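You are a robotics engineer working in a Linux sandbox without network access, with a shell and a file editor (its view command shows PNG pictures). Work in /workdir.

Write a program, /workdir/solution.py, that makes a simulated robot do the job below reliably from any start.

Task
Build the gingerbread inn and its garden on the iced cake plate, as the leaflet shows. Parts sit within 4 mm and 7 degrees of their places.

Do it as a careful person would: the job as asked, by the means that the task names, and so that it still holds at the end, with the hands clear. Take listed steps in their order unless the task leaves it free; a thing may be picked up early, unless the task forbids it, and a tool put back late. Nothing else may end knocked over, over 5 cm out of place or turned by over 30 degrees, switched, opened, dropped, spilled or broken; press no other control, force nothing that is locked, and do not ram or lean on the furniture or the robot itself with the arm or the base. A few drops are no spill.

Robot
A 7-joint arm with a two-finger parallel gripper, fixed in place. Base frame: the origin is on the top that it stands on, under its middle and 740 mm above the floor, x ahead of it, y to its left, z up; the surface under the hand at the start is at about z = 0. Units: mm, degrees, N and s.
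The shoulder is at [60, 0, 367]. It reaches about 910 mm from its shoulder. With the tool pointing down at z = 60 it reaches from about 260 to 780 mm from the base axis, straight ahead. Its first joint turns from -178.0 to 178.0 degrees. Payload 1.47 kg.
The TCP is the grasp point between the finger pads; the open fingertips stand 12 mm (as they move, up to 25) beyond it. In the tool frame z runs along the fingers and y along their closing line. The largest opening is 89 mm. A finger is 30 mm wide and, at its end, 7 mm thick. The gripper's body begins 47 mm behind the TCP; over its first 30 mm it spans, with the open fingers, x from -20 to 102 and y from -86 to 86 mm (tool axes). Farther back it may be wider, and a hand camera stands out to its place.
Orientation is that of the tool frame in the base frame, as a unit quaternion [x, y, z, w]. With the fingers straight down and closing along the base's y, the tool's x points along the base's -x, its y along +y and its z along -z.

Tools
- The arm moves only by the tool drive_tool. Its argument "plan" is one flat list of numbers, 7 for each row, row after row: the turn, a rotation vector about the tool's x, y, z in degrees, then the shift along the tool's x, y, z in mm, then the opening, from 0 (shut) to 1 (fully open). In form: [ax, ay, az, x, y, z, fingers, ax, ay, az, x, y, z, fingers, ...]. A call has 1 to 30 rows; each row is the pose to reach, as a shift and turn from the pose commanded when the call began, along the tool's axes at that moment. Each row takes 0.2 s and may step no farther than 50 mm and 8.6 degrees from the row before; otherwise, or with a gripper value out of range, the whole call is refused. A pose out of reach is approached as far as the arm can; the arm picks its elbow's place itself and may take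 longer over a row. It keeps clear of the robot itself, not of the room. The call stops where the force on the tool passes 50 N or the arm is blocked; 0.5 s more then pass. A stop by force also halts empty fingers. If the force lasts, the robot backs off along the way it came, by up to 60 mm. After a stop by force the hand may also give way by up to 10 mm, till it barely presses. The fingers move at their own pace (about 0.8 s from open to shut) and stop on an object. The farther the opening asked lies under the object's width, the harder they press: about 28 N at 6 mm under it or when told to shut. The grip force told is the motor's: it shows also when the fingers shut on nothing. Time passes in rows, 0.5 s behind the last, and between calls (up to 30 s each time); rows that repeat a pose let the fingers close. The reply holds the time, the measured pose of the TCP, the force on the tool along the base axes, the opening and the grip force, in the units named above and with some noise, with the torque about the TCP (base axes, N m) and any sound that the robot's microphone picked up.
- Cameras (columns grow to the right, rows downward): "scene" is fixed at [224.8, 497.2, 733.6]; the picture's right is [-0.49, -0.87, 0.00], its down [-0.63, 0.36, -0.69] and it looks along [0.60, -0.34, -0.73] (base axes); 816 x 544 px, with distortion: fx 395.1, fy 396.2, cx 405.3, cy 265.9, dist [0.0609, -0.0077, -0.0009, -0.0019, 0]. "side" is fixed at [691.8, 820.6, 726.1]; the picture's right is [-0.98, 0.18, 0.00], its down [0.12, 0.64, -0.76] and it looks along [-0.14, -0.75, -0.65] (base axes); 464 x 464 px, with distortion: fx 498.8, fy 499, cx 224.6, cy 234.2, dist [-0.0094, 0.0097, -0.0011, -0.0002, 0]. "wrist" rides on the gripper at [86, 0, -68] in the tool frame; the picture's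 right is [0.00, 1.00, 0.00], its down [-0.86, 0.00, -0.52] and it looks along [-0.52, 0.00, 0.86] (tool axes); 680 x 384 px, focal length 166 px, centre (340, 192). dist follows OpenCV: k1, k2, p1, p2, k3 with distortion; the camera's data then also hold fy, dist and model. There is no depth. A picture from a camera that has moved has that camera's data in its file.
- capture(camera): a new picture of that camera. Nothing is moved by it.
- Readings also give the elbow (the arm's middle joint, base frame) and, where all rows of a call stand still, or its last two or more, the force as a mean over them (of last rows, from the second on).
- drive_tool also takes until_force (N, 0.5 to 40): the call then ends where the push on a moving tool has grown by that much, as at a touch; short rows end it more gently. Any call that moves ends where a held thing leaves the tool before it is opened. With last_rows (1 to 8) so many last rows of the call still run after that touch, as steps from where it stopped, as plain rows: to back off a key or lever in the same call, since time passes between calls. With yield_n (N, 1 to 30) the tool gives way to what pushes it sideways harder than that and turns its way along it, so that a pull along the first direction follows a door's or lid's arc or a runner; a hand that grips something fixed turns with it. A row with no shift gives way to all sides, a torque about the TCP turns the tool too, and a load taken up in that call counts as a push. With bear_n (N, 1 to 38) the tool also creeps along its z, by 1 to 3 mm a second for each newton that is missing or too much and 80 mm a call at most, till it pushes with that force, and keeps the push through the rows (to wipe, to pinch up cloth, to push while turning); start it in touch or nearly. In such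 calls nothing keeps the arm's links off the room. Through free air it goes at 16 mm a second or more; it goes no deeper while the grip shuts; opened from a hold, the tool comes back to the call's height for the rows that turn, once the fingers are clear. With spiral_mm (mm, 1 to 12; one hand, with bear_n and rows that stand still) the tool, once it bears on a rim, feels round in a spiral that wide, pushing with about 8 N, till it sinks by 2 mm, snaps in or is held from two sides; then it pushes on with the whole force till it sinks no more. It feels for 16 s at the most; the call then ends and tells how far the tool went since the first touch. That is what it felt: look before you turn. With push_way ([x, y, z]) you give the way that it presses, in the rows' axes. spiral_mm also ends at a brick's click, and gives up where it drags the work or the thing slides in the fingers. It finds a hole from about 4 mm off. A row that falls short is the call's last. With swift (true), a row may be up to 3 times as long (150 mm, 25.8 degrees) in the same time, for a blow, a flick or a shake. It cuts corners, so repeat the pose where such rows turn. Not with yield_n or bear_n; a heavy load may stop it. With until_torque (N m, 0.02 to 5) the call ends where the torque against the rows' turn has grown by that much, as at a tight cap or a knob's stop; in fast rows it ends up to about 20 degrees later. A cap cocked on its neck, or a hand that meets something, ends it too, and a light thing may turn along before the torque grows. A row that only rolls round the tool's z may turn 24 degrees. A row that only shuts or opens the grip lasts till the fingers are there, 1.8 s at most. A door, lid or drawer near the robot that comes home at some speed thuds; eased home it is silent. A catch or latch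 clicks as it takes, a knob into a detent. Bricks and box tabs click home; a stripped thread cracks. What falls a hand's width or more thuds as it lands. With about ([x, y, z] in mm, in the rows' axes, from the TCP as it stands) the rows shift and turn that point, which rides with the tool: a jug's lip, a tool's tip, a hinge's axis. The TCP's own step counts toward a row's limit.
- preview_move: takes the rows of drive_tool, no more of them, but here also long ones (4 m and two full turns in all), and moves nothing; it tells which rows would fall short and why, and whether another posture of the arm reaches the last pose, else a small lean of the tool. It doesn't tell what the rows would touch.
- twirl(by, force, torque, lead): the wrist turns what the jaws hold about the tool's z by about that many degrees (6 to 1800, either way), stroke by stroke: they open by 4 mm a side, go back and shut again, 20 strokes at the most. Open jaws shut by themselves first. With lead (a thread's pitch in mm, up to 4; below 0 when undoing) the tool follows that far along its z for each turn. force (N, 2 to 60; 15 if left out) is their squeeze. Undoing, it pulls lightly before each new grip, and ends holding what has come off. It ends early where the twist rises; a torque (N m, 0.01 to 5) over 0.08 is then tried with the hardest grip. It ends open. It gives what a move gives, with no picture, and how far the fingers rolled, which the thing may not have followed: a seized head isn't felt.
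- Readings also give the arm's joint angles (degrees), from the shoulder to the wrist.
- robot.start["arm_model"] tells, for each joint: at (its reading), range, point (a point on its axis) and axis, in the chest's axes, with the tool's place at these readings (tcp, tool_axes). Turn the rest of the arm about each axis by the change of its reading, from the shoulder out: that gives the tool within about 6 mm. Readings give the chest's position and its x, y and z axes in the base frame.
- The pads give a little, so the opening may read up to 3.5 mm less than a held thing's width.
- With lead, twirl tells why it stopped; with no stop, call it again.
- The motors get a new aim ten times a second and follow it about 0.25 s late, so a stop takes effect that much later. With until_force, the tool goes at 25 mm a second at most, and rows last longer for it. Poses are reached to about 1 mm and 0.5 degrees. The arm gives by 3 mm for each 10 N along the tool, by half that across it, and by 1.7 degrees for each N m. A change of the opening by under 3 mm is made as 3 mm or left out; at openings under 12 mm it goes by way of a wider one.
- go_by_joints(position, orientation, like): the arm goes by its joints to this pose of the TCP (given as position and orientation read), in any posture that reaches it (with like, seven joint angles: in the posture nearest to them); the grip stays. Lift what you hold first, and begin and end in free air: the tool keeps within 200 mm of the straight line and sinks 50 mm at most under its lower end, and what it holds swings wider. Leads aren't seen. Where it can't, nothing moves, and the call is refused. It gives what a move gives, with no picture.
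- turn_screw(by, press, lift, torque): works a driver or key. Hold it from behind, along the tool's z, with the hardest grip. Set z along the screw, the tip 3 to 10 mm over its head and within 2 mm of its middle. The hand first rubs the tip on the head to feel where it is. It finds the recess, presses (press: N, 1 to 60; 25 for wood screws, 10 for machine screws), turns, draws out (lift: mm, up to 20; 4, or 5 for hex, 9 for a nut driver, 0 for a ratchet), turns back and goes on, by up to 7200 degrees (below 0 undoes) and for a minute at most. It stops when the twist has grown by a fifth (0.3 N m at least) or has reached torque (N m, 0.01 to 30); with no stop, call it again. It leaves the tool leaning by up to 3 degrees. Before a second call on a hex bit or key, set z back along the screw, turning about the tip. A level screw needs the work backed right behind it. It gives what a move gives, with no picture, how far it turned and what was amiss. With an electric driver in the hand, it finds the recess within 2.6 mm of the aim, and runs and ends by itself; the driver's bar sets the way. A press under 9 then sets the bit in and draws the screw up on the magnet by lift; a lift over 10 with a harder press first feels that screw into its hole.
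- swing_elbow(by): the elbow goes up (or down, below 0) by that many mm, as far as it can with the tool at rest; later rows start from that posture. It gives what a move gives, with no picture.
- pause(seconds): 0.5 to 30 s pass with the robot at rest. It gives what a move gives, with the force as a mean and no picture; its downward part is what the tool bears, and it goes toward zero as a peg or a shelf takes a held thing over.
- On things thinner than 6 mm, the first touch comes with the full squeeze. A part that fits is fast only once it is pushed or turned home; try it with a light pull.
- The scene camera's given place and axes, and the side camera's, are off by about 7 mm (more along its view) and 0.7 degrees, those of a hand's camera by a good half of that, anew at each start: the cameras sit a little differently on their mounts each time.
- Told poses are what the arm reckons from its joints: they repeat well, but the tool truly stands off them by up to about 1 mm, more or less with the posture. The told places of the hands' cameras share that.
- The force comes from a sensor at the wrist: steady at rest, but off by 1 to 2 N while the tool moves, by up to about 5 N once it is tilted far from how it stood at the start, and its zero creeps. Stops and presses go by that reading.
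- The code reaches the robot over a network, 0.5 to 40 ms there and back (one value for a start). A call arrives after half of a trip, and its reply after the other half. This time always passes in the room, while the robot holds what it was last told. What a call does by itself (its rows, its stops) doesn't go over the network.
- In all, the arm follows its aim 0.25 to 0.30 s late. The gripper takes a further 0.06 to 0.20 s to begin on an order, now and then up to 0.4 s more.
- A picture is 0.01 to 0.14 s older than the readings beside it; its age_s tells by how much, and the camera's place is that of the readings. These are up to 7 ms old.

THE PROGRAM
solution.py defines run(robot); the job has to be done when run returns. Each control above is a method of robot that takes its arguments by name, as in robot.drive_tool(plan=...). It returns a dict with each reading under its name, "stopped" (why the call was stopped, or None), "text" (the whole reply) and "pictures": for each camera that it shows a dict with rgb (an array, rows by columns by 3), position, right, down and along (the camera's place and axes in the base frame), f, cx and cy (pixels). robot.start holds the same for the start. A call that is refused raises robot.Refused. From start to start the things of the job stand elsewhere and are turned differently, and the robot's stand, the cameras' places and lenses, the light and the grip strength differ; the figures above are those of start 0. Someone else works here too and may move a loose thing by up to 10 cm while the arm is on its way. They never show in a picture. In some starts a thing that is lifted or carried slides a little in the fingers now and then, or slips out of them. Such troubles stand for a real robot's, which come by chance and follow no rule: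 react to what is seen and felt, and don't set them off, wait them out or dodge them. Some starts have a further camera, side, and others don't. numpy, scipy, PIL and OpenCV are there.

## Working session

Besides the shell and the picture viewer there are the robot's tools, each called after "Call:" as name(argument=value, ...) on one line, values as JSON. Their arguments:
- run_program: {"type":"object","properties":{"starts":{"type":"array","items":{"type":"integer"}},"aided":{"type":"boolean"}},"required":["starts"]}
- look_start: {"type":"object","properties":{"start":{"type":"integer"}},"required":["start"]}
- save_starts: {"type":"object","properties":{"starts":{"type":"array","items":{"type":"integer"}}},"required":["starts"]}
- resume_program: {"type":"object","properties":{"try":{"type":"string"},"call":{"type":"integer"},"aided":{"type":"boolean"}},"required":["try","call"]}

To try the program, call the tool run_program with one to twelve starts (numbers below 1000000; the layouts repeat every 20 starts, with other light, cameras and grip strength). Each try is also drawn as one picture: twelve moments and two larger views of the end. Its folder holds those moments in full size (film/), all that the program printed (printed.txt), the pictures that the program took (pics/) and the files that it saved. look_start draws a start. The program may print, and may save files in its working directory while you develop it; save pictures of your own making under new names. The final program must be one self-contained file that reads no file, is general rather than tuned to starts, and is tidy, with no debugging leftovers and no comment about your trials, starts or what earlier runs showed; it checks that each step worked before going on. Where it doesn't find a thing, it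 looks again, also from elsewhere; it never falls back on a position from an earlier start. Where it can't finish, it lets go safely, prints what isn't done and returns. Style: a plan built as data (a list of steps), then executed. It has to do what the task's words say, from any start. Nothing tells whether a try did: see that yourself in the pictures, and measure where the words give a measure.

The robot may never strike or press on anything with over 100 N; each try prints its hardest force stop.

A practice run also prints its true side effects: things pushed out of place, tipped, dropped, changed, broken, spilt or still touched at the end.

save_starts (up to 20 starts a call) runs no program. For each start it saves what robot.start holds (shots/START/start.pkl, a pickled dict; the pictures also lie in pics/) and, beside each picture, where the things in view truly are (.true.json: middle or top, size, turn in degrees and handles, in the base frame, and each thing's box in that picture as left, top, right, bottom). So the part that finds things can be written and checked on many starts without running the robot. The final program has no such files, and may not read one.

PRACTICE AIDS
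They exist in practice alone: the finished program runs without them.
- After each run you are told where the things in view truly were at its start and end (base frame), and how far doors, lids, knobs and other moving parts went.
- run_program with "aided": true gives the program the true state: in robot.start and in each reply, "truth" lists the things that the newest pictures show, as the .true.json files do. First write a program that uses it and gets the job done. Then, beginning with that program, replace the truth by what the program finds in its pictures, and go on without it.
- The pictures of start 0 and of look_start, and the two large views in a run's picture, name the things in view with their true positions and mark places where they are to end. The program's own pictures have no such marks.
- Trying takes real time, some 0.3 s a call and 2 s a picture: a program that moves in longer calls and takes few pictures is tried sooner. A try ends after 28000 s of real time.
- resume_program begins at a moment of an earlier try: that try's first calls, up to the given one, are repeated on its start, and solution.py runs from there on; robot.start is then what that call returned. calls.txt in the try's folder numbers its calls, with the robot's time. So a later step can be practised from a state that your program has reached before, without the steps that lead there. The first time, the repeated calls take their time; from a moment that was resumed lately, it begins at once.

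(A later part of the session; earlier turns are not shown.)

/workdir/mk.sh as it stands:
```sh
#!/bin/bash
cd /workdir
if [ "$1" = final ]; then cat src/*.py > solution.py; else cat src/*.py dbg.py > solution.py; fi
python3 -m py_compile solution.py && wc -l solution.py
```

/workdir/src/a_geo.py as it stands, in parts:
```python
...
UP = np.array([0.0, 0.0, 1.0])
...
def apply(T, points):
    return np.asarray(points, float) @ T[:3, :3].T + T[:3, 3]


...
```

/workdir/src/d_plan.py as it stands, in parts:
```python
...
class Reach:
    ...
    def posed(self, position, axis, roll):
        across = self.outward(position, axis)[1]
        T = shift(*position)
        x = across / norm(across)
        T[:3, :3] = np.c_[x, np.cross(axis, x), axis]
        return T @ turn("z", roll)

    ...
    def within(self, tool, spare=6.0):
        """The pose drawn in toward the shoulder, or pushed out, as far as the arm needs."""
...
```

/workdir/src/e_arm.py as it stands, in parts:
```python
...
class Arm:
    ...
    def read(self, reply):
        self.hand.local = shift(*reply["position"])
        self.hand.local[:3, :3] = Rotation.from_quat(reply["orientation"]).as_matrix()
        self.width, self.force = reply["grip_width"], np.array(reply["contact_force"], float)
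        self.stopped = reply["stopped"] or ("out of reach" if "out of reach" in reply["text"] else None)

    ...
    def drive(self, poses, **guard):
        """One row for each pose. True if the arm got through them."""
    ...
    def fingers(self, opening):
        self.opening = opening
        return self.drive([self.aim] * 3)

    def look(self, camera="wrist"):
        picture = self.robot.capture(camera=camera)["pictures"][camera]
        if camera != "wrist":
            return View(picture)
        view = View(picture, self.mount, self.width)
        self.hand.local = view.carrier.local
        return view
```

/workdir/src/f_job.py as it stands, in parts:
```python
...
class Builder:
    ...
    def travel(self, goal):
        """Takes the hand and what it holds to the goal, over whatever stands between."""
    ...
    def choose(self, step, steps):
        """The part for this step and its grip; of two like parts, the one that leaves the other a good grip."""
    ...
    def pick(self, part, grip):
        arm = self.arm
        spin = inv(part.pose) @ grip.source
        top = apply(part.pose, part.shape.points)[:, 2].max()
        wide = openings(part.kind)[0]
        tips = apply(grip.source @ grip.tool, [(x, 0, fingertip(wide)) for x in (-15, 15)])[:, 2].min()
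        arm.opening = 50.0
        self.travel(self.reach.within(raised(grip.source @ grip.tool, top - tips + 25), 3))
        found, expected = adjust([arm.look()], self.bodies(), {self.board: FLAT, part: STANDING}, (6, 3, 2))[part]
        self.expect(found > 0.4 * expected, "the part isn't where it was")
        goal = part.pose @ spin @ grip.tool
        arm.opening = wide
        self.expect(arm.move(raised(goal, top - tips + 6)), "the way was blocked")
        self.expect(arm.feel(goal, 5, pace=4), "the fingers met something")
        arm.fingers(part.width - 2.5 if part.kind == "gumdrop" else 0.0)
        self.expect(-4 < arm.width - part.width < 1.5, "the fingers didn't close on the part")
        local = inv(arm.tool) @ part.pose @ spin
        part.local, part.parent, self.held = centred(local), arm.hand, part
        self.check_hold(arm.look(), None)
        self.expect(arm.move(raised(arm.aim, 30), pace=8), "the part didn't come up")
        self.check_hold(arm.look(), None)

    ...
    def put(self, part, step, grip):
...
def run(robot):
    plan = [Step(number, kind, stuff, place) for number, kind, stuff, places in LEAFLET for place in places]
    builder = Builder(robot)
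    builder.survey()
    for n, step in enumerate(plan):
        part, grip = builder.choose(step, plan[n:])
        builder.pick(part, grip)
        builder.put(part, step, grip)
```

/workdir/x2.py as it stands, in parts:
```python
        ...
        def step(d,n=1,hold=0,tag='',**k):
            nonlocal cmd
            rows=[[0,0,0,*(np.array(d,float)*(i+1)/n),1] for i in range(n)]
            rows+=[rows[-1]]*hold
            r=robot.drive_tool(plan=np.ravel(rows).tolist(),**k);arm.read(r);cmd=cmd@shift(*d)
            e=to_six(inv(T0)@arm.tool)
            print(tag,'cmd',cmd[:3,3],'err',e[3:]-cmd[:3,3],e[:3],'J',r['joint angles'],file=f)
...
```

```bash
cd /workdir && grep -h MANY runs/011_start*/log.txt | cut -c1-150; grep -h MANY runs/010_start*/log.txt | cut -c1-150 | head -70
```

```text
[ 17   41.2] MANY split fir
[ 17   41.2] MANY 14 [7.8] 0.4 0.0 0.0 0.0
[ 17   41.2] MANY 14 [7.6] 2.7 0.5 0.0 0.0 3.6 0.3 0.1
[ 17   41.2] MANY 14 [7.4] 0.0 3.7 0.4 0.1 0.1 4.5 0.1
[ 17   41.2] MANY 14 [7.2] 0.1 0.1 4.2 0.5 0.0 4.9 0.4
[ 17   41.2] MANY 14 [7] 5.2 21.3 1.5 5.6 21.1 1.5 4.8 20.9 1.7
[ 17   41.2] MANY 14 [6.5] 5.2 5.2 5.8 5.7
[ 17   41.2] MANY 14 [6] 22.0 8.3 8.3
[ 17   41.2] MANY 14 [5] 17.3X
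[ 23  137.2] MANY pointed fir
[ 23  137.2] MANY 14 [7.8] 3.3 1.3 0.3 0.0
[ 23  137.2] MANY 14 [7.6] 0.1 0.1 2.7 0.7 0.1 0.1 0.2
[ 23  137.2] MANY 14 [7.4] 3.9 1.1 0.0 0.1 0.0 0.0 3.3
[ 23  137.2] MANY 14 [7.2] 1.3 0.1 0.1 0.0 3.9 1.5 0.2
[ 23  137.2] MANY 14 [7] 4.1 1.3 20.7 4.4 1.1 18.6 2.2 1.1 20.0
[ 23  137.2] MANY 14 [6.5] 3.8 6.1 20.3X
[ 30  227.4] MANY split fir
[ 30  227.4] MANY 14 [7] 5.1 26.4X
[ 36  241.1] MANY pointed fir
[ 36  241.1] MANY 14 [7] 4.3 1.0 20.2 3.5 1.0 19.8 4.4 1.6 19.4
[ 36  241.1] MANY 14 [6.5] 3.9 5.9 20.9 3.9
[ 36  241.1] MANY 14 [6] 6.1 6.5 6.5
[ 36  241.1] MANY 14 [5] 21.3 22.2X
[ 17   42.7] MANY split fir
[ 17   42.7] MANY 14 [7.8] 0.2 0.1 0.0 0.1
[ 17   42.7] MANY 14 [7.6] 2.4 0.2 0.1 0.0 3.7 0.5 0.0
[ 17   42.7] MANY 14 [7.4] 0.1 4.1 0.3 0.0 0.0 3.0 0.5
[ 17   42.7] MANY 14 [7.2] 0.1 5.2 0.6 0.2 5.1 0.4 0.0
[ 17   42.7] MANY 14 [7] 5.0 29.1X
[ 23  104.5] MANY pointed fir
[ 23  104.5] MANY 14 [7.8] 1.5 0.7 0.8 0.1
[ 23  104.5] MANY 14 [7.6] 0.0 3.3 0.7 0.5 0.1 0.0 0.1
[ 23  104.5] MANY 14 [7.4] 3.1 0.7 0.2 0.0 0.0 3.6 0.9
[ 23  104.5] MANY 14 [7.2] 0.5 0.0 0.1 3.8 2.0 0.1 0.1
[ 23  104.5] MANY 14 [7] 4.2 1.5 15.9X
[ 29  170.3] MANY split fir
[ 29  170.3] MANY 14 [7] 21.0 1.4 5.1 21.6 21.2 2.0 5.0 21.5 1.1
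[ 29  170.3] MANY 14 [6.5] 5.0 5.4 5.3 5.9
[ 29  170.3] MANY 14 [6] 5.5 5.9 6.0
[ 29  170.3] MANY 14 [5] 27.2X
[ 35  214.4] MANY pointed fir
[ 35  214.4] MANY 14 [7] 4.3 1.1 19.7X
[ 17   43.6] MANY split fir
[ 17   43.6] MANY 14 [7.8] 0.1 0.1 0.1 0.0
[ 17   43.6] MANY 14 [7.6] 2.1 0.3 0.0 0.0 3.4 0.2 0.1
[ 17   43.6] MANY 14 [7.4] 0.1 3.9 0.3 0.0 0.0 3.9 0.4
[ 17   43.6] MANY 14 [7.2] 0.1 4.8 0.1 0.1 4.4 0.2 0.0
[ 17   43.6] MANY 14 [7] 5.0 26.0X
[ 23  106.0] MANY pointed fir
[ 23  106.0] MANY 14 [7.8] 0.1 1.1 0.1 0.0
[ 23  106.0] MANY 14 [7.6] 0.1 0.1 2.8 0.2 0.3 0.0 0.1
[ 23  106.0] MANY 14 [7.4] 3.8 0.8 0.1 0.0 0.0 0.2 3.3
[ 23  106.0] MANY 14 [7.2] 1.0 0.1 0.1 0.1 4.1 0.9 0.1
[ 23  106.0] MANY 14 [7] 3.9 1.3 20.4 3.1 20.2 3.9 1.4 20.3 3.4
[ 23  106.0] MANY 14 [6.5] 13.4X
[ 29  186.5] MANY split fir
[ 29  186.5] MANY 14 [7] 1.5 4.9 21.4 21.3 2.6 5.6 19.7 4.8 20.8
[ 29  186.5] MANY 14 [6.5] 21.5 21.8 21.3 21.6
[ 29  186.5] MANY 14 [6] 7.5 6.2 6.0
[ 29  186.5] MANY 14 [5] 21.9 6.8 22.0 7.3
[ 29  186.5] MANY 14 [4] 10.8 11.7 11.6
[ 29  186.5] MANY 14 [3] 13.8 13.8
[ 29  186.5] MANY 14 [2] 17.5 17.4
[ 29  186.5] MANY 14 [1] 27.6X
[ 35  254.2] MANY pointed fir
[ 35  254.2] MANY 14 [7] 19.8 4.2 0.9 19.8 3.5 0.4 19.1 3.9 1.2
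[ 35  254.2] MANY 14 [6.5] 4.8 20.0 3.8 21.8X
[ 17   44.2] MANY split fir
[ 17   44.2] MANY 14 [7.8] 0.5 0.1 0.0 0.1
[ 17   44.2] MANY 14 [7.6] 1.2 0.0 0.0 2.9 0.0 0.0 0.0
[ 17   44.2] MANY 14 [7.4] 2.4 0.0 0.0 3.4 0.6 0.1 3.3
[ 17   44.2] MANY 14 [7.2] 0.1 0.1 3.2 0.1 0.0 3.3 0.2
[ 17   44.2] MANY 14 [7] 3.6 15.7 11.7 16.5 16.3 16.1 15.8 16.0 15.8
[ 17   44.2] MANY 14 [6.5] 4.8 4.0 4.2 4.1
[ 17   44.2] MANY 14 [6] 4.6 4.0 4.0
[ 17   44.2] MANY 14 [5] 8.2 5.8 16.1 6.4
[ 17   44.2] MANY 14 [4] 8.2 8.3 8.8
[ 17   44.2] MANY 14 [3] 11.8 12.6
[ 17   44.2] MANY 14 [2] 12.8 12.3
[ 17   44.2] MANY 14 [1] 20.5X
[ 23  161.5] MANY pointed fir
[ 23  161.5] MANY 14 [7.8] 0.0 0.1 0.0 0.5
[ 23  161.5] MANY 14 [7.6] 0.0 0.0 0.1 1.9 0.6 0.2 0.0
[ 23  161.5] MANY 14 [7.4] 3.0 0.7 0.1 0.1 2.7 0.3 0.0
[ 23  161.5] MANY 14 [7.2] 3.1 0.9 0.0 0.1 2.5 0.8 0.1
[ 23  161.5] MANY 14 [7] 3.3 0.7 4.0 0.5 3.3 1.0 2.5 0.8 3.8
[ 23  161.5] MANY 14 [6.5] 4.1 4.9 3.9 4.5
[ 23  161.5] MANY 14 [6] 4.7 4.8 4.3
[ 23  161.5] MANY 14 [5] 16.2 6.6 16.7 6.1
[ 23  161.5] MANY 14 [4] 9.0 9.7 9.2
[ 23  161.5] MANY 14 [3] 16.5 9.9
[ 23  161.5] MANY 14 [2] 13.2 17.5
[ 23  161.5] MANY 14 [1] 20.7X
[ 29  278.2] MANY split fir
[ 29  278.2] MANY 14 [7] 3.1 3.6 16.0 15.7 15.9 16.0 16.2 16.3 16.3
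[ 29  278.2] MANY 14 [6.5] 5.0 4.5 4.4 4.1
[ 29  278.2] MANY 14 [6] 4.4 3.7 4.1
[ 29  278.2] MANY 14 [5] 16.8 6.2 17.0 6.2
[ 29  278.2] MANY 14 [4] 8.7 8.3 8.1
[ 29  278.2] MANY 14 [3] 12.2 12.5
[ 29  278.2] MANY 14 [2] 12.9 12.4
[ 29  278.2] MANY 14 [1] 20.7
[ 29  278.2] MANY 14 [0] 21.2
[ 35  349.6] MANY pointed fir
[ 35  349.6] MANY 14 [7] 1.6 15.7 2.7 0.6 3.5 1.2 3.9 0.3 3.4
[ 35  349.6] MANY 14 [6.5] 4.2 4.5 15.0 3.1
[ 35  349.6] MANY 14 [6] 4.3 4.1 4.4
[ 35  349.6] MANY 14 [5] 16.1 6.1 16.3 6.5
[ 35  349.6] MANY 14 [4] 8.3 9.4 9.6
[ 35  349.6] MANY 14 [3] 17.6 10.6
[ 35  349.6] MANY 14 [2] 13.0 16.5
[ 35  349.6] MANY 14 [1] 21.5X
[ 17   40.3] MANY 14 [7] 20/1.0 3/0.9 1/1.0 1/1.0 4/0.9 1/1.2 0/1.0 4/0.9 2/1.0 1/1.0 4/0.9 2/1.0 0/1.0 20/0.9
[ 17   40.3] MANY 14 [6] 21/1.0 21/1.2 21/0.9 21/1.4 21/1.0 21/1.1 21/1.2 21/1.0 22/1.4 21/1.1 21/1.2 21/1.3 21/0.9 21/1.0
[ 17   40.3] MANY 14 [5.5] 21/1.0 21/0.9 21/1.2 21/1.2 21/1.1 22/1.4 21/1.4 21/1.1 21/1.4 21/1.0 21/0.9 21/1.4 21/1.0 22/0.9
[ 17   40.3] MANY 14 [5] 22/1.2 22/1.0 23/1.2 23/1.0 23/1.0 23/0.9 23/1.0 22/1.0 22/1.0 23/1.1 23/1.0 23/1.0 22/1.3 22/1.0
[ 17   40.3] MANY 14 [4.5] 22/1.2 22/0.9 23/1.2 22/1.0 23/0.9 23/1.2 23/1.0 22/0.9 22/1.2 23/1.0 23/0.9 23/1.2 22/1.2 22/1.0
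[ 17   40.3] MANY 14 [4] 22/0.9 22/1.0 22/0.9 22/0.9 21/1.2 22/0.9 21/0.9 22/1.0 22/1.2 21/1.3 22/1.2 22/1.2 22/0.9 22/1.2
[ 17   40.3] MANY 14 [3.5] 22/1.2 22/1.1 21/1.4 21/1.2 21/1.1 22/1.4 22/1.2 21/1.1 22/1.4 21/1.2 22/1.4 22/1.1 22/1.2 22/1.1
[ 17   40.3] MANY 14 [3] 23/1.0 24/1.2 23/1.2 24/0.9 24/1.2 24/1.2 24/0.9 23/1.2 23/1.2 23/1.1 23/1.2 24/1.2 23/0.9 23/1.2
[ 17   40.3] MANY 22 [6] 21/1.4 22/1.3 21/1.4 22/1.2 21/1.3 21/1.4 21/1.4 21/1.0 21/1.1 21/1.2
[ 17   40.3] MANY 22 [5] 23/1.7 23/1.8 22/1.2 22/1.2 23/1.7 22/1.7 22/1.2 22/1.5 22/1.7 23/1.8
[ 17   40.3] MANY 22 [4] 22/1.2 22/1.2 23/1.1 22/1.2 22/1.2 22/1.2 22/1.2 21/1.0 22/1.1 22/1.2
[ 17   40.3] MANY 14 [11, 8, 5] 23/2.2 7/1.8 21/1.2 8/1.7 21/1.3 21/1.4 8/1.8 20/1.6 23/1.9 7/1.7
[ 17   40.3] MANY 14 [10.5, 7.5, 4.4] 20/1.4 20/1.4 21/1.8 20/1.3 8/1.7 20/1.1 20/1.8 20/1.3 11/1.7 20/1.4
[ 17   40.3] MANY 14 [8.5, 8.5, 8.5, 4.5] 22/2.2 22/2.1 22/2.3 23/2.1 21/2.1 23/2.2 22/2.3 22/2.1 23/2.1 23/2.1
[ 17   40.3] MANY 14 [0] 27/1.1 28/1.1 28/1.6
[ 17   40.2] MANY 14 [7] 18/1.4 3/0.9 1/1.0 19/1.0 3/1.0 1/1.2 19/1.0 3/1.0 1/1.0 19/0.9 4/1.0 1/1.2 19/1.0 3/1.2
[ 17   40.2] MANY 14 [6] 6/1.0 6/0.9 7/1.2 6/1.0 7/1.2 6/1.0 6/1.0 6/1.0 6/1.2 6/1.0 6/1.0 6/1.0 6/1.1 6/1.0
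[ 17   40.2] MANY 14 [5.5] 6/1.0 6/0.9 7/1.0 7/1.0 6/1.0 6/1.0 6/1.0 6/1.0 6/1.0 6/0.9 6/1.0 6/1.0 6/0.9 6/1.0
[ 17   40.2] MANY 14 [5] 20/1.0 8/0.9 20/1.0 8/1.0 20/1.2 8/1.0 21/1.0 8/1.2 20/1.2 8/0.9 21/1.0 8/1.0 20/0.9 8/1.0
[ 17   40.2] MANY 14 [4.5] 20/1.0 21/1.2 21/1.0 21/0.9 21/1.2 20/1.2 20/1.1 21/1.0 21/1.0 21/1.1 21/1.2 20/1.0 21/1.0 21/1.0
[ 17   40.2] MANY 14 [4] 21/1.2 21/1.0 21/1.2 21/0.9 21/1.0 21/1.2 21/0.9 21/1.2 22/1.0 21/0.9 21/1.0 21/1.0 21/1.0 21/1.0
[ 17   40.2] MANY 14 [3.5] 20/1.2 21/1.2 20/1.2 19/1.1 20/1.2 20/1.2 20/1.1 20/1.0 20/1.0 20/1.2 21/1.2 21/1.0 20/1.2 20/1.2
[ 17   40.2] MANY 14 [3] 22/1.0 21/1.2 21/1.2 21/0.9 22/1.2 22/1.0 22/1.0 22/1.2 22/1.0 22/1.0 21/1.2 22/1.0 21/1.2 22/1.2
[ 17   40.2] MANY 22 [6] 4/1.2 5/1.2 5/1.0 6/0.9 6/1.2 6/1.2 6/1.1 6/1.2 6/1.0 7/1.0
[ 17   40.2] MANY 22 [5] 21/1.2 8/1.0 20/1.2 8/1.2 21/1.5 8/1.2 21/0.9 8/1.2 20/1.5 9/1.2
[ 17   40.2] MANY 22 [4] 11/1.2 20/1.1 21/1.8 21/1.6 21/1.0 21/1.8 20/1.5 21/1.2 21/1.7 21/1.8
[ 17   40.2] MANY 14 [11, 8, 5] 8/2.1 18/2.0 21/2.3 8/1.4 19/1.6 9/1.1 9/2.4 19/2.0 19/1.6 8/1.7
[ 17   40.2] MANY 14 [10.5, 7.5, 4.4] 19/1.4 7/1.7 19/1.4 10/1.9 18/1.4 8/1.9 19/1.7 9/1.7 18/1.4 20/2.2
[ 17   40.2] MANY 14 [8.5, 8.5, 8.5, 4.5] 21/2.2 21/2.1 21/2.2 21/2.2 21/2.1 21/2.4 21/2.2 21/2.1 22/2.2 21/2.1
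[ 17   40.2] MANY 14 [0] 26/1.2 26/1.1 25/1.2
[ 17   41.5] MANY 14 [7] 20/1.0 3/1.0 1/0.9 2/1.8 1/0.9 20/0.9 4/1.2 1/1.0 20/1.0 4/0.9 2/0.9 20/1.0 4/1.0 1/1.0
[ 17   41.5] MANY 14 [6] 5/1.0 6/0.9 7/0.9 6/1.2 6/1.2 7/1.0 7/1.0 7/0.9 6/1.1 7/1.2 6/1.2 7/1.0 7/0.9 6/1.1
[ 17   41.5] MANY 14 [5.5] 6/1.0 7/1.0 7/1.2 7/0.9 7/0.9 6/1.0 7/1.2 6/1.0 6/1.0 7/0.9 7/0.9 7/0.9 6/1.0 6/1.0
[ 17   41.5] MANY 14 [5] 7/1.2 6/0.9 7/0.9 7/1.2 7/1.0 6/1.0 7/0.9 7/0.9 7/1.1 6/1.2 7/1.2 7/0.9 7/0.9 7/1.1
[ 17   41.5] MANY 14 [4.5] 22/1.2 9/1.2 9/1.5 8/1.5 8/1.6 22/1.2 9/1.0 23/0.9 9/0.9 22/1.1 9/1.2 22/1.0 9/1.0 23/1.0
[ 17   41.5] MANY 14 [4] 8/0.9 12/1.1 23/1.0 9/1.2 12/1.2 23/0.9 9/1.1 12/1.2 22/1.0 23/1.0 9/0.9 12/0.9 22/1.2 9/1.0
[ 17   41.5] MANY 14 [3.5] 13/1.0 13/1.0 13/0.9 13/1.1 13/1.3 13/0.9 13/1.1 13/1.2 12/1.4 13/1.2 13/0.9 13/1.1 13/1.1 13/1.2
[ 17   41.5] MANY 14 [3] 13/1.2 13/1.0 14/1.1 13/1.1 13/1.2 13/1.2 13/1.2 12/1.1 13/1.1 13/1.0 13/1.2 12/1.2 13/1.0 13/1.1
[ 17   41.5] MANY 22 [6] 22/1.3 4/1.2 6/1.0 6/1.0 6/1.1 7/0.9 7/1.1 7/1.2 7/1.2 7/1.2
[ 17   41.5] MANY 22 [5] 6/0.9 7/1.1 6/1.1 6/1.6 7/1.2 7/0.9 6/1.1 7/1.1 7/1.2 7/1.2
[ 17   41.5] MANY 22 [4] 12/1.2 22/1.7 9/1.2 22/1.2 9/1.0 12/1.1 22/1.7 10/1.2 22/1.5 10/1.1
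[ 17   41.5] MANY 14 [11, 8, 5] 9/2.6 21/1.6 8/1.7 20/1.3 8/2.0 20/1.3 8/2.0 21/1.6 8/1.7 21/1.6
[ 17   41.5] MANY 14 [10.5, 7.5, 4.4] 8/1.9 20/1.2 8/1.7 20/1.3 11/1.7 21/1.2 20/1.1 7/1.7 20/1.4 8/1.9
[ 17   41.5] MANY 14 [8.5, 8.5, 8.5, 4.5] 9/1.9 9/2.2 10/2.0 10/2.0 11/1.9 10/2.1 10/2.2 9/2.2 10/2.2 10/1.9
[ 17   41.5] MANY 14 [0] 28/1.1 28/1.2 29/1.2
[ 17   41.7] MANY 14 [7] 15/1.1 3/0.9 1/1.2 15/1.0 3/1.0 1/1.0 15/1.0 3/0.9 1/0.9 15/1.4 3/1.0 16/1.0 2/1.0 1/1.0
[ 17   41.7] MANY 14 [6] 4/0.9 5/0.9 5/0.9 4/1.2 4/1.2 5/1.0 5/1.0 4/1.1 6/0.9 5/0.9 5/1.2 4/1.2 5/1.0 5/1.0
[ 17   41.7] MANY 14 [5.5] 5/1.1 5/0.9 5/0.9 5/1.2 5/1.0 5/1.0 5/1.0 5/0.9 5/0.9 5/0.9 5/1.1 5/1.2 5/1.2 5/1.2
[ 17   41.7] MANY 14 [5] 16/1.0 7/0.9 5/0.9 16/1.1 7/1.2 6/1.0 5/1.0 16/0.9 6/0.9 5/0.9 5/1.2 16/1.0 6/1.0 5/1.0
[ 17   41.7] MANY 14 [4.5] 16/0.9 6/0.9 17/0.9 6/1.1 17/1.0 7/1.2 16/1.0 6/1.0 17/0.9 6/0.9 17/0.9 6/1.2 16/1.2 6/1.2
[ 17   41.7] MANY 14 [4] 9/1.0 16/0.9 17/1.3 17/0.9 17/1.2 17/1.2 17/1.0 17/1.0 17/1.0 17/0.9 18/0.9 17/1.1 17/1.0 17/1.0
[ 17   41.7] MANY 14 [3.5] 17/1.2 16/0.9 17/1.1 17/0.9 17/1.2 17/1.2 17/1.2 17/1.2 17/1.0 10/1.1 10/1.1 9/1.5 10/1.2 10/1.4
[ 17   41.7] MANY 14 [3] 9/1.0 10/1.1 10/0.9 10/0.9 10/1.1 10/1.2 10/1.2 10/1.2 10/1.1 10/0.9 10/0.9 10/1.1 10/1.2 10/1.2
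[ 17   41.7] MANY 22 [6] 16/1.0 16/1.0 2/1.3 4/0.9 5/1.1 5/1.2 5/1.2 4/1.2 5/1.2 5/1.1
[ 17   41.7] MANY 22 [5] 16/1.7 6/1.2 6/1.2 17/1.0 7/1.1 5/0.9 16/1.7 6/0.9 6/1.1 17/1.7
[ 17   41.7] MANY 22 [4] 17/1.7 17/1.5 17/1.7 17/1.8 17/1.7 16/1.1 16/1.7 16/1.7 16/1.1 17/1.5
[ 17   41.7] MANY 14 [11, 8, 5] 6/1.7 16/1.6 7/1.2 16/1.6 16/1.4 6/2.0 15/1.5 6/1.1 6/1.3 15/1.8
[ 17   41.7] MANY 14 [10.5, 7.5, 4.4] 16/1.2 15/1.2 15/1.2 6/2.2 17/1.1 15/1.3 15/1.6 16/2.4 17/2.2 15/1.2
[ 17   41.7] MANY 14 [8.5, 8.5, 8.5, 4.5] 17/2.2 16/2.2 16/2.1 6/2.1 17/2.2 17/2.1 6/2.1 7/2.0 9/2.1 8/2.1
[ 17   41.7] MANY 14 [0] 21/1.1 21/1.2 21/1.2
```

```bash
cd /workdir && python3 - <<'E'
import re
p='src/e_arm.py';s=open(p).read()
s=s.replace('''self.width, self.force = reply["grip_width"], np.array(reply["contact_force"], float)''','''self.width, self.squeeze = reply["grip_width"], reply["gripper_force"]
        self.force = np.array(reply["contact_force"], float)''')
s=s.replace('''        return self.drive([self.aim] * 3)
''','''        return self.drive([self.aim] * 3)

    def pinch(self, width):
        """A light hold on a brittle thing. The jaws press hard once they are told a millimetre under its width,
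        so they are told less than that, and close anew till they come to rest with a small squeeze."""
        for _ in range(14):
            self.opening = width - 0.75
            self.drive([self.aim])
            if self.squeeze > 2.3:
                break
            self.opening = width + 6
            self.drive([self.aim])
''')
open(p,'w').write(s)
p='src/f_job.py';s=open(p).read()
s=s.replace('''        arm.fingers(part.width - 2.5 if part.kind == "gumdrop" else 0.0)
''','''        if part.stuff == "fir":
            arm.pinch(part.width)
        else:
            arm.fingers(part.width - (3.2 if part.kind == "gumdrop" else 4.0))
''')
s=s.replace('''        part, grip = builder.choose(step, plan[n:])
        builder.pick(part, grip)
        builder.put(part, step, grip)
''','''        try:
            part, grip = builder.choose(step, plan[n:])
            builder.pick(part, grip)
            builder.put(part, step, grip)
        except Trouble as trouble:
            print(step.kind, trouble)
            builder.arm.look()
            builder.arm.look("scene")
            return
    builder.travel(builder.reach.within(builder.reach.posed(apply(builder.plate.pose, (0, -60, 300)), -UP, 0), 20))
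    builder.arm.look()
''')
open(p,'w').write(s)
E
./mk.sh
```

```text
1210 solution.py
```

Call:
run_program(starts=[3,0,8,14], aided=true)

```text
start 3: the program ran to its end; ended at 685 s after 394 calls; force stops 0; side effects: none; picture: runs/012_start3/film.png
truly, at the start (base frame, mm): iced cake plate middle [325.0, -348.0, 29.0], turned 0.0 degrees; gingerbread side wall middle [45.0, -460.0, 44.0], turned 0.0 degrees; gingerbread gable middle [46.0, -252.0, 77.0], turned 0.0 degrees; gingerbread roof middle [45.0, -356.0, 62.0], turned 0.0 degrees; split fir biscuit middle [551.0, -308.0, 52.0], turned 0.0 degrees; pointed fir biscuit middle [551.0, -256.0, 60.0], turned 0.0 degrees; gingerbread fence middle [560.0, -360.0, 32.0], turned 0.0 degrees; gingerbread side wall middle [44.0, -512.0, 44.0], turned 0.0 degrees; gingerbread gable middle [46.0, -304.0, 77.0], turned 0.0 degrees; gingerbread roof middle [45.0, -408.0, 62.0], turned 0.0 degrees; split fir biscuit middle [651.0, -309.0, 52.0], turned 0.0 degrees; pointed fir biscuit middle [651.0, -257.0, 60.0], turned 0.0 degrees; gingerbread fence middle [560.0, -412.0, 32.0], turned 0.0 degrees; gingerbread sign middle [660.0, -375.0, 45.0], turned 0.0 degrees; short peppermint stick middle [409.0, -518.0, 44.0], turned 0.0 degrees; short peppermint stick middle [464.0, -519.0, 44.0], turned 0.0 degrees
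truly, at the end (base frame, mm): iced cake plate middle [325.0, -348.0, 29.0], turned 0.0 degrees; gingerbread side wall middle [271.0, -311.0, 60.0], turned 89.0 degrees; gingerbread gable middle [325.0, -357.0, 93.0], turned 179.0 degrees; gingerbread roof middle [285.0, -312.0, 126.0], turned -91.0 degrees; split fir biscuit middle [204.0, -302.0, 68.0], turned -91.0 degrees; pointed fir biscuit middle [204.0, -301.0, 76.0], turned -1.0 degrees; gingerbread fence middle [420.0, -444.0, 48.0], turned 0.0 degrees; gingerbread side wall middle [381.0, -313.0, 60.0], turned 89.0 degrees; gingerbread gable middle [326.0, -267.0, 93.0], turned 179.0 degrees; gingerbread roof middle [366.0, -313.0, 126.0], turned -91.0 degrees; split fir biscuit middle [448.0, -303.0, 68.0], turned -90.0 degrees; pointed fir biscuit middle [448.0, -303.0, 76.0], turned 0.0 degrees; gingerbread fence middle [230.0, -443.0, 48.0], turned 179.0 degrees; gingerbread sign middle [453.0, -389.0, 61.0], turned 0.0 degrees; short peppermint stick middle [297.0, -443.0, 60.0], turned 15.0 degrees; short peppermint stick middle [353.0, -443.0, 60.0], turned 29.0 degrees

start 0: the program ran to its end; ended at 578 s after 309 calls; force stops 0; side effects: none; picture: runs/012_start0/film.png
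truly, at the start (base frame, mm): iced cake plate middle [559.0, 43.0, 29.0], turned 135.0 degrees; gingerbread side wall middle [838.0, -76.0, 44.0], turned 135.0 degrees; gingerbread gable middle [689.0, -222.0, 77.0], turned 135.0 degrees; gingerbread roof middle [764.0, -149.0, 62.0], turned 135.0 degrees; split fir biscuit middle [372.0, 174.0, 52.0], turned 135.0 degrees; pointed fir biscuit middle [335.0, 138.0, 60.0], turned 135.0 degrees; gingerbread fence middle [402.0, 218.0, 32.0], turned 135.0 degrees; gingerbread side wall middle [875.0, -40.0, 44.0], turned 135.0 degrees; gingerbread gable middle [727.0, -186.0, 77.0], turned 135.0 degrees; gingerbread roof middle [801.0, -113.0, 62.0], turned 135.0 degrees; split fir biscuit middle [302.0, 246.0, 52.0], turned 135.0 degrees; pointed fir biscuit middle [265.0, 209.0, 60.0], turned 135.0 degrees; gingerbread fence middle [439.0, 254.0, 32.0], turned 135.0 degrees; gingerbread sign middle [342.0, 299.0, 45.0], turned 135.0 degrees; short peppermint stick middle [621.0, 223.0, 44.0], turned 135.0 degrees; short peppermint stick middle [582.0, 262.0, 44.0], turned 135.0 degrees
truly, at the end (base frame, mm): iced cake plate middle [559.0, 43.0, 29.0], turned 135.0 degrees; gingerbread side wall middle [573.0, -21.0, 60.0], turned -136.0 degrees; gingerbread gable middle [566.0, 49.0, 93.0], turned 135.0 degrees; gingerbread roof middle [563.0, -11.0, 126.0], turned -136.0 degrees; split fir biscuit middle [613.0, -76.0, 68.0], turned 45.0 degrees; pointed fir biscuit middle [613.0, -77.0, 76.0], turned -46.0 degrees; gingerbread fence middle [402.0, 218.0, 32.0], turned 135.0 degrees; gingerbread side wall middle [495.0, 57.0, 60.0], turned -136.0 degrees; gingerbread gable middle [502.0, -14.0, 93.0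], turned 135.0 degrees; gingerbread roof middle [505.0, 46.0, 126.0], turned -136.0 degrees; split fir biscuit middle [442.0, 98.0, 68.0], turned 45.0 degrees; pointed fir biscuit middle [443.0, 98.0, 76.0], turned -45.0 degrees; gingerbread fence middle [439.0, 254.0, 32.0], turned 135.0 degrees; gingerbread sign middle [350.0, 293.0, 45.0], turned 134.0 degrees; short peppermint stick middle [621.0, 223.0, 44.0], turned 135.0 degrees; short peppermint stick middle [582.0, 262.0, 44.0], turned 135.0 degrees
sign the way was blocked (stopped in row 6: the held thing left the tool; the commanded pose is now the measured one)

start 8: the program ran to its end; ended at 676 s after 387 calls; force stops 0; side effects: none; picture: runs/012_start8/film.png
truly, at the start (base frame, mm): iced cake plate middle [285.0, -408.0, 29.0], turned 2.0 degrees; gingerbread side wall middle [8.0, -530.0, 44.0], turned 2.0 degrees; gingerbread gable middle [3.0, -322.0, 77.0], turned 2.0 degrees; gingerbread roof middle [5.0, -426.0, 62.0], turned 2.0 degrees; split fir biscuit middle [509.0, -361.0, 52.0], turned 2.0 degrees; pointed fir biscuit middle [507.0, -309.0, 60.0], turned 2.0 degrees; gingerbread fence middle [520.0, -413.0, 32.0], turned 2.0 degrees; gingerbread side wall middle [9.0, -582.0, 44.0], turned 2.0 degrees; gingerbread gable middle [4.0, -374.0, 77.0], turned 2.0 degrees; gingerbread roof middle [7.0, -478.0, 62.0], turned 2.0 degrees; split fir biscuit middle [609.0, -358.0, 52.0], turned 2.0 degrees; pointed fir biscuit middle [607.0, -306.0, 60.0], turned 2.0 degrees; gingerbread fence middle [522.0, -465.0, 32.0], turned 2.0 degrees; gingerbread sign middle [621.0, -424.0, 45.0], turned 2.0 degrees; short peppermint stick middle [374.0, -575.0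, 44.0], turned 2.0 degrees; short peppermint stick middle [429.0, -574.0, 44.0], turned 2.0 degrees
truly, at the end (base frame, mm): iced cake plate middle [285.0, -408.0, 29.0], turned 2.0 degrees; gingerbread side wall middle [229.0, -374.0, 60.0], turned 92.0 degrees; gingerbread gable middle [285.0, -417.0, 93.0], turned -178.0 degrees; gingerbread roof middle [243.0, -374.0, 126.0], turned -88.0 degrees; split fir biscuit middle [162.0, -367.0, 68.0], turned -89.0 degrees; pointed fir biscuit middle [162.0, -368.0, 76.0], turned -179.0 degrees; gingerbread fence middle [383.0, -501.0, 48.0], turned 1.0 degrees; gingerbread side wall middle [339.0, -371.0, 60.0], turned 91.0 degrees; gingerbread gable middle [282.0, -328.0, 93.0], turned -178.0 degrees; gingerbread roof middle [324.0, -372.0, 126.0], turned 92.0 degrees; split fir biscuit middle [405.0, -360.0, 68.0], turned -88.0 degrees; pointed fir biscuit middle [405.0, -360.0, 76.0], turned 1.0 degrees; gingerbread fence middle [192.0, -506.0, 48.0], turned 2.0 degrees; gingerbread sign middle [415.0, -445.0, 61.0], turned 1.0 degrees; short peppermint stick middle [260.0, -504.0, 60.0], turned 16.0 degrees; short peppermint stick middle [316.0, -503.0, 60.0], turned 32.0 degrees

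start 14: the program ran to its end; ended at 70 s after 38 calls; force stops 0; side effects: none; picture: runs/012_start14/film.png
truly, at the start (base frame, mm): iced cake plate middle [333.0, -377.0, 29.0], turned -2.0 degrees; gingerbread side wall middle [48.0, -480.0, 44.0], turned -2.0 degrees; gingerbread gable middle [57.0, -272.0, 77.0], turned -2.0 degrees; gingerbread roof middle [53.0, -376.0, 62.0], turned -2.0 degrees; split fir biscuit middle [559.0, -345.0, 52.0], turned -2.0 degrees; pointed fir biscuit middle [561.0, -294.0, 60.0], turned -2.0 degrees; gingerbread fence middle [567.0, -398.0, 32.0], turned -2.0 degrees; gingerbread side wall middle [46.0, -532.0, 44.0], turned -2.0 degrees; gingerbread gable middle [55.0, -324.0, 77.0], turned -2.0 degrees; gingerbread roof middle [50.0, -428.0, 62.0], turned -2.0 degrees; split fir biscuit middle [659.0, -350.0, 52.0], turned -2.0 degrees; pointed fir biscuit middle [661.0, -298.0, 60.0], turned -2.0 degrees; gingerbread fence middle [565.0, -450.0, 32.0], turned -2.0 degrees; gingerbread sign middle [666.0, -416.0, 45.0], turned -2.0 degrees; short peppermint stick middle [411.0, -550.0, 44.0], turned -2.0 degrees; short peppermint stick middle [466.0, -553.0, 44.0], turned -2.0 degrees
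truly, at the end (base frame, mm): iced cake plate middle [333.0, -377.0, 29.0], turned -2.0 degrees; gingerbread side wall middle [50.0, -480.0, 44.0], turned -2.0 degrees; gingerbread gable middle [57.0, -272.0, 77.0], turned -2.0 degrees; gingerbread roof middle [53.0, -376.0, 62.0], turned -2.0 degrees; split fir biscuit middle [559.0, -345.0, 52.0], turned -2.0 degrees; pointed fir biscuit middle [561.0, -294.0, 60.0], turned -2.0 degrees; gingerbread fence middle [567.0, -398.0, 32.0], turned -2.0 degrees; gingerbread side wall middle [389.0, -345.0, 60.0], turned 87.0 degrees; gingerbread gable middle [55.0, -324.0, 77.0], turned -2.0 degrees; gingerbread roof middle [50.0, -428.0, 62.0], turned -2.0 degrees; split fir biscuit middle [659.0, -350.0, 52.0], turned -2.0 degrees; pointed fir biscuit middle [661.0, -298.0, 60.0], turned -2.0 degrees; gingerbread fence middle [565.0, -450.0, 32.0], turned -2.0 degrees; gingerbread sign middle [666.0, -416.0, 45.0], turned -2.0 degrees; short peppermint stick middle [411.0, -550.0, 44.0], turned -2.0 degrees; short peppermint stick middle [466.0, -553.0, 44.0], turned -2.0 degrees
wall the part didn't come up (stopped in row 6: the held thing left the tool; the commanded pose is now the measured one)
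```

View /workdir/runs/012_start3/film.png

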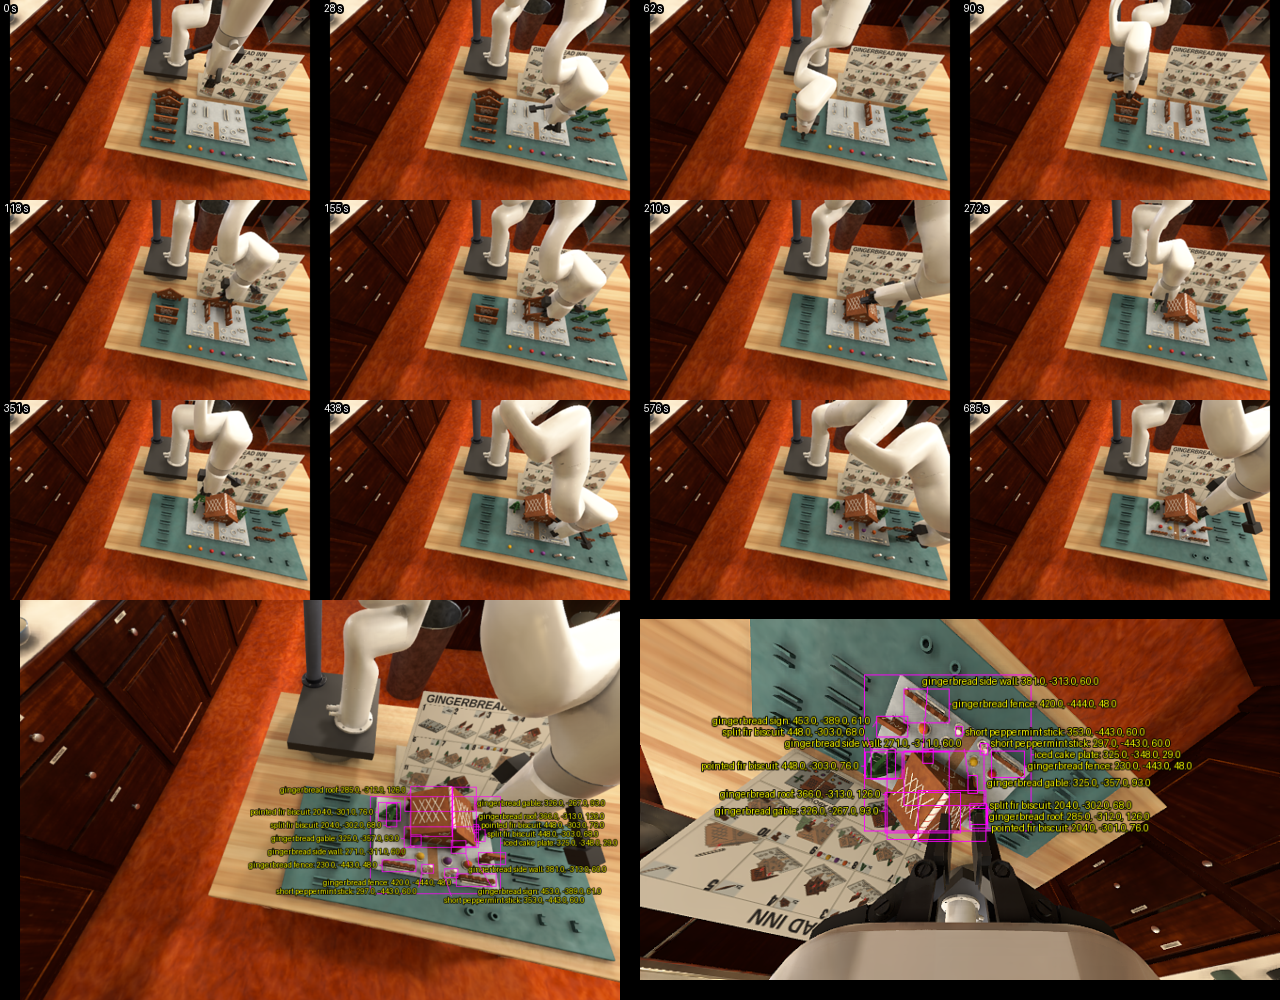

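```bash
cd /workdir; tail -22 runs/012_start14/log.txt | cut -c1-250; echo; tail -22 runs/012_start0/log.txt | cut -c1-250
```

```text
[ 23   50.3]     drive n5  at [ 54.7  36.  109.2] F [ 0.6  0.2 -0.4] w 7.7 g 22.6 J7 43.0  
[ 24   50.3]       truth-model: wall#0 [ 0.1 -0.3 -0.1] tilt 0/0 yaw 0
[ 24   50.3]   fit8 plate [ 0.   0.  -0.   0.1 -0.1  0.1] (289, 290) 0.2s
[ 24   50.3]   fit9 wall#0 [-0.1 -0.1 -0.   0.3  0.1 -0.4] (65, 73) 0.1s
[ 25   51.8]     drive n3  at [ 55.1  34.6 107.7] F [ 0.4  0.1 -0.4] w 7.7 g 22.3 J7 42.9  
[ 26   53.7]     drive n7 {'until_force': 5} at [54.3 35.6 96. ] F [ 0.6 -0.5 -0.1] w 7.7 g 22.8 J7 42.6  
[ 27   55.3]     drive n3  at [54.6 35.4 96.1] F [ 0.3 -0.1  0.4] w 14.7 g 0.0 J7 42.6  
[ 28   57.5]     drive n8  at [ 55.   34.9 146.7] F [ 0.2 -0.1 -0. ] w 14.7 g 0.0 J7 43.5  
[ 29   57.5]   fit10 plate [ 0.  -0.  -0.  -0.1  0.1 -0.2] (270, 394) | wall#0 [ 0.4  0.2  0.1 -0.5  0.1 -0.3] (66, 76) 0.2s
[ 29   57.5] pick wall#1 c1 tool[ 0.  -0.   0.  -0.   0.  65.6]
[ 30   62.9]     drive n21  at [-279.3 -114.1  124.6] F [ 0.5  0.7 -0. ] w 49.5 g 0.1 J7 77.0  
[ 31   62.9]   fit11 board [ 0.  -0.  -0.1  0.   1.9 -0. ] (174, 191) | wall#1 [ 0.   0.   0.1 -0.  -2.1 -0. ] (101, 107) 0.1s
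[ 32   64.4]     drive n4  at [-279.3 -114.2  105.9] F [0.1 0.  0.3] w 21.6 g 0.0 J7 75.4  
[ 33   66.6]     drive n8 {'until_force': 5} at [-279.3 -114.8   81.4] F [0.2 0.2 0.4] w 21.6 g 0.0 J7 73.0  
[ 34   68.2]     drive n3  at [-279.3 -114.8   81.4] F [ 0.  -0.1 -0. ] w 7.9 g 10.3 J7 73.0  
[ 35   68.2]       truth-model: wall#1 [-0.5 -0.5  0.2] tilt 1/0 yaw 0
[ 35   68.2]   fit12 wall#1 [-0.1 -0.1 -0.1  0.7  0.  -0.3] (67, 81) 0.2s
[ 36   69.7]     drive n6  at [-279.1 -114.7  111.1] F [ 0.2 -0.1  0.7] w 3.5 g 0.0 J7 75.3 stopped in row 6: the held thing left the tool; the commanded pose is  
[ 36   69.7] !! TROUBLE in pick the part didn't come up (stopped in row 6: the held thing left the tool; the commanded pose is now the measured one)
[ 37   69.7]       truth-model: wall#1 [  1.3  -0.2 -29.5] tilt 0/0 yaw 0
[ 38   69.7]       truth-model: wall#1 [  1.3  -0.2 -29.5] tilt 0/0 yaw 0
[ 38   69.7] END plate [  -0.    -0.1   -2.5  332.7 -377.6   -0.2]

[294  557.4]     drive n3  at [-87.5 -57.3  69.8] F [-0.1  0.5  0.2] w 16.8 g 5.2 J7 18.3  
[295  559.1]     drive n6 {'until_force': 5} at [-87.8 -58.   64.5] F [-0.1  0.6 -0. ] w 16.8 g 6.1 J7 18.3 stopped in row 6: the force on the tool changed by as much as was aske 
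[296  560.7]     drive n3  at [-87.8 -58.   64.4] F [-0.   0.4  0.2] w 25.2 g 0.2 J7 18.3  
[297  562.9]     drive n8  at [-87.2 -57.1 114.7] F [-0.3  0.4 -0.1] w 25.2 g 0.0 J7 18.2  
[298  562.9]   fit122 plate [ 0.   0.1 -0.1 -0.5 -0.1  0.9] (161, 171) | red gumdrop#18 [ 0.3  0.4  0.   1.9 -1.1  1.4] (23, 27) 0.3s
[298  562.9] pick sign#12 c0 tool[ 0.  -0.   0.  -0.   0.  67.1]
[299  568.8]     drive n23  at [336.7 -24.  123.5] F [-0.   0.3 -0.1] w 50.0 g 0.1 J7 97.0  
[300  568.8]   fit123 board [ 0.   0.  -0.  -2.7 -2.1 -0. ] (163, 219) | sign#12 [-0.   0.  -0.3  1.7  0.1 -0. ] (44, 47) 0.1s
[301  570.4]     drive n4  at [335.5 -25.8 104.6] F [-0.1  0.6  0.2] w 22.0 g 0.0 J7 99.4  
[302  572.5]     drive n8 {'until_force': 5} at [335.4 -25.7  80.1] F [-0.1  0.6 -0.1] w 22.0 g 0.1 J7 101.3  
[303  574.3]     drive n3  at [335.7 -25.7  80.2] F [-0.2  0.2  0.3] w 7.6 g 21.4 J7 101.3  
[304  574.3]       truth-model: sign#12 [0.4 0.2 0.5] tilt 1/0 yaw 1
[304  574.3]   fit124 sign#12 [-0.1 -0.  -0.   0.5  0.1 -0.2] (22, 31) 0.1s
[305  576.2]     drive n6  at [335.7 -25.8 109.8] F [-0.1  0.2  0.1] w 7.6 g 21.1 J7 98.1  
[306  576.2]       truth-model: sign#12 [ 0.2  0.3 -0.1] tilt 0/0 yaw 1
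[306  576.2]   fit125 sign#12 [-0.1  0.6 -0.   0.3  0.  -0. ] (30, 38) 0.1s
[306  576.2] put sign#12 sign@[128.  -39.5] c0 tool[ 0.  -0.   0.  -0.   0.  67.1]
[307  578.1]     drive n30  at [308.7 -27.4 129.8] F [-0.1  0.3 -0. ] w 4.0 g 0.0 J7 70.6 stopped in row 6: the held thing left the tool; the commanded pose is  
[307  578.1] !! TROUBLE in put the way was blocked (stopped in row 6: the held thing left the tool; the commanded pose is now the measured one)
[308  578.1]       truth-model: sign#12 [ 15.8  -6.5 -49.1] tilt 3/0 yaw -24
[309  578.1]       truth-model: sign#12 [ 15.8  -6.5 -49.1] tilt 3/0 yaw -24
[309  578.1] END plate [  0.1   0.2 134.7 559.8  42.4   1.2]
```

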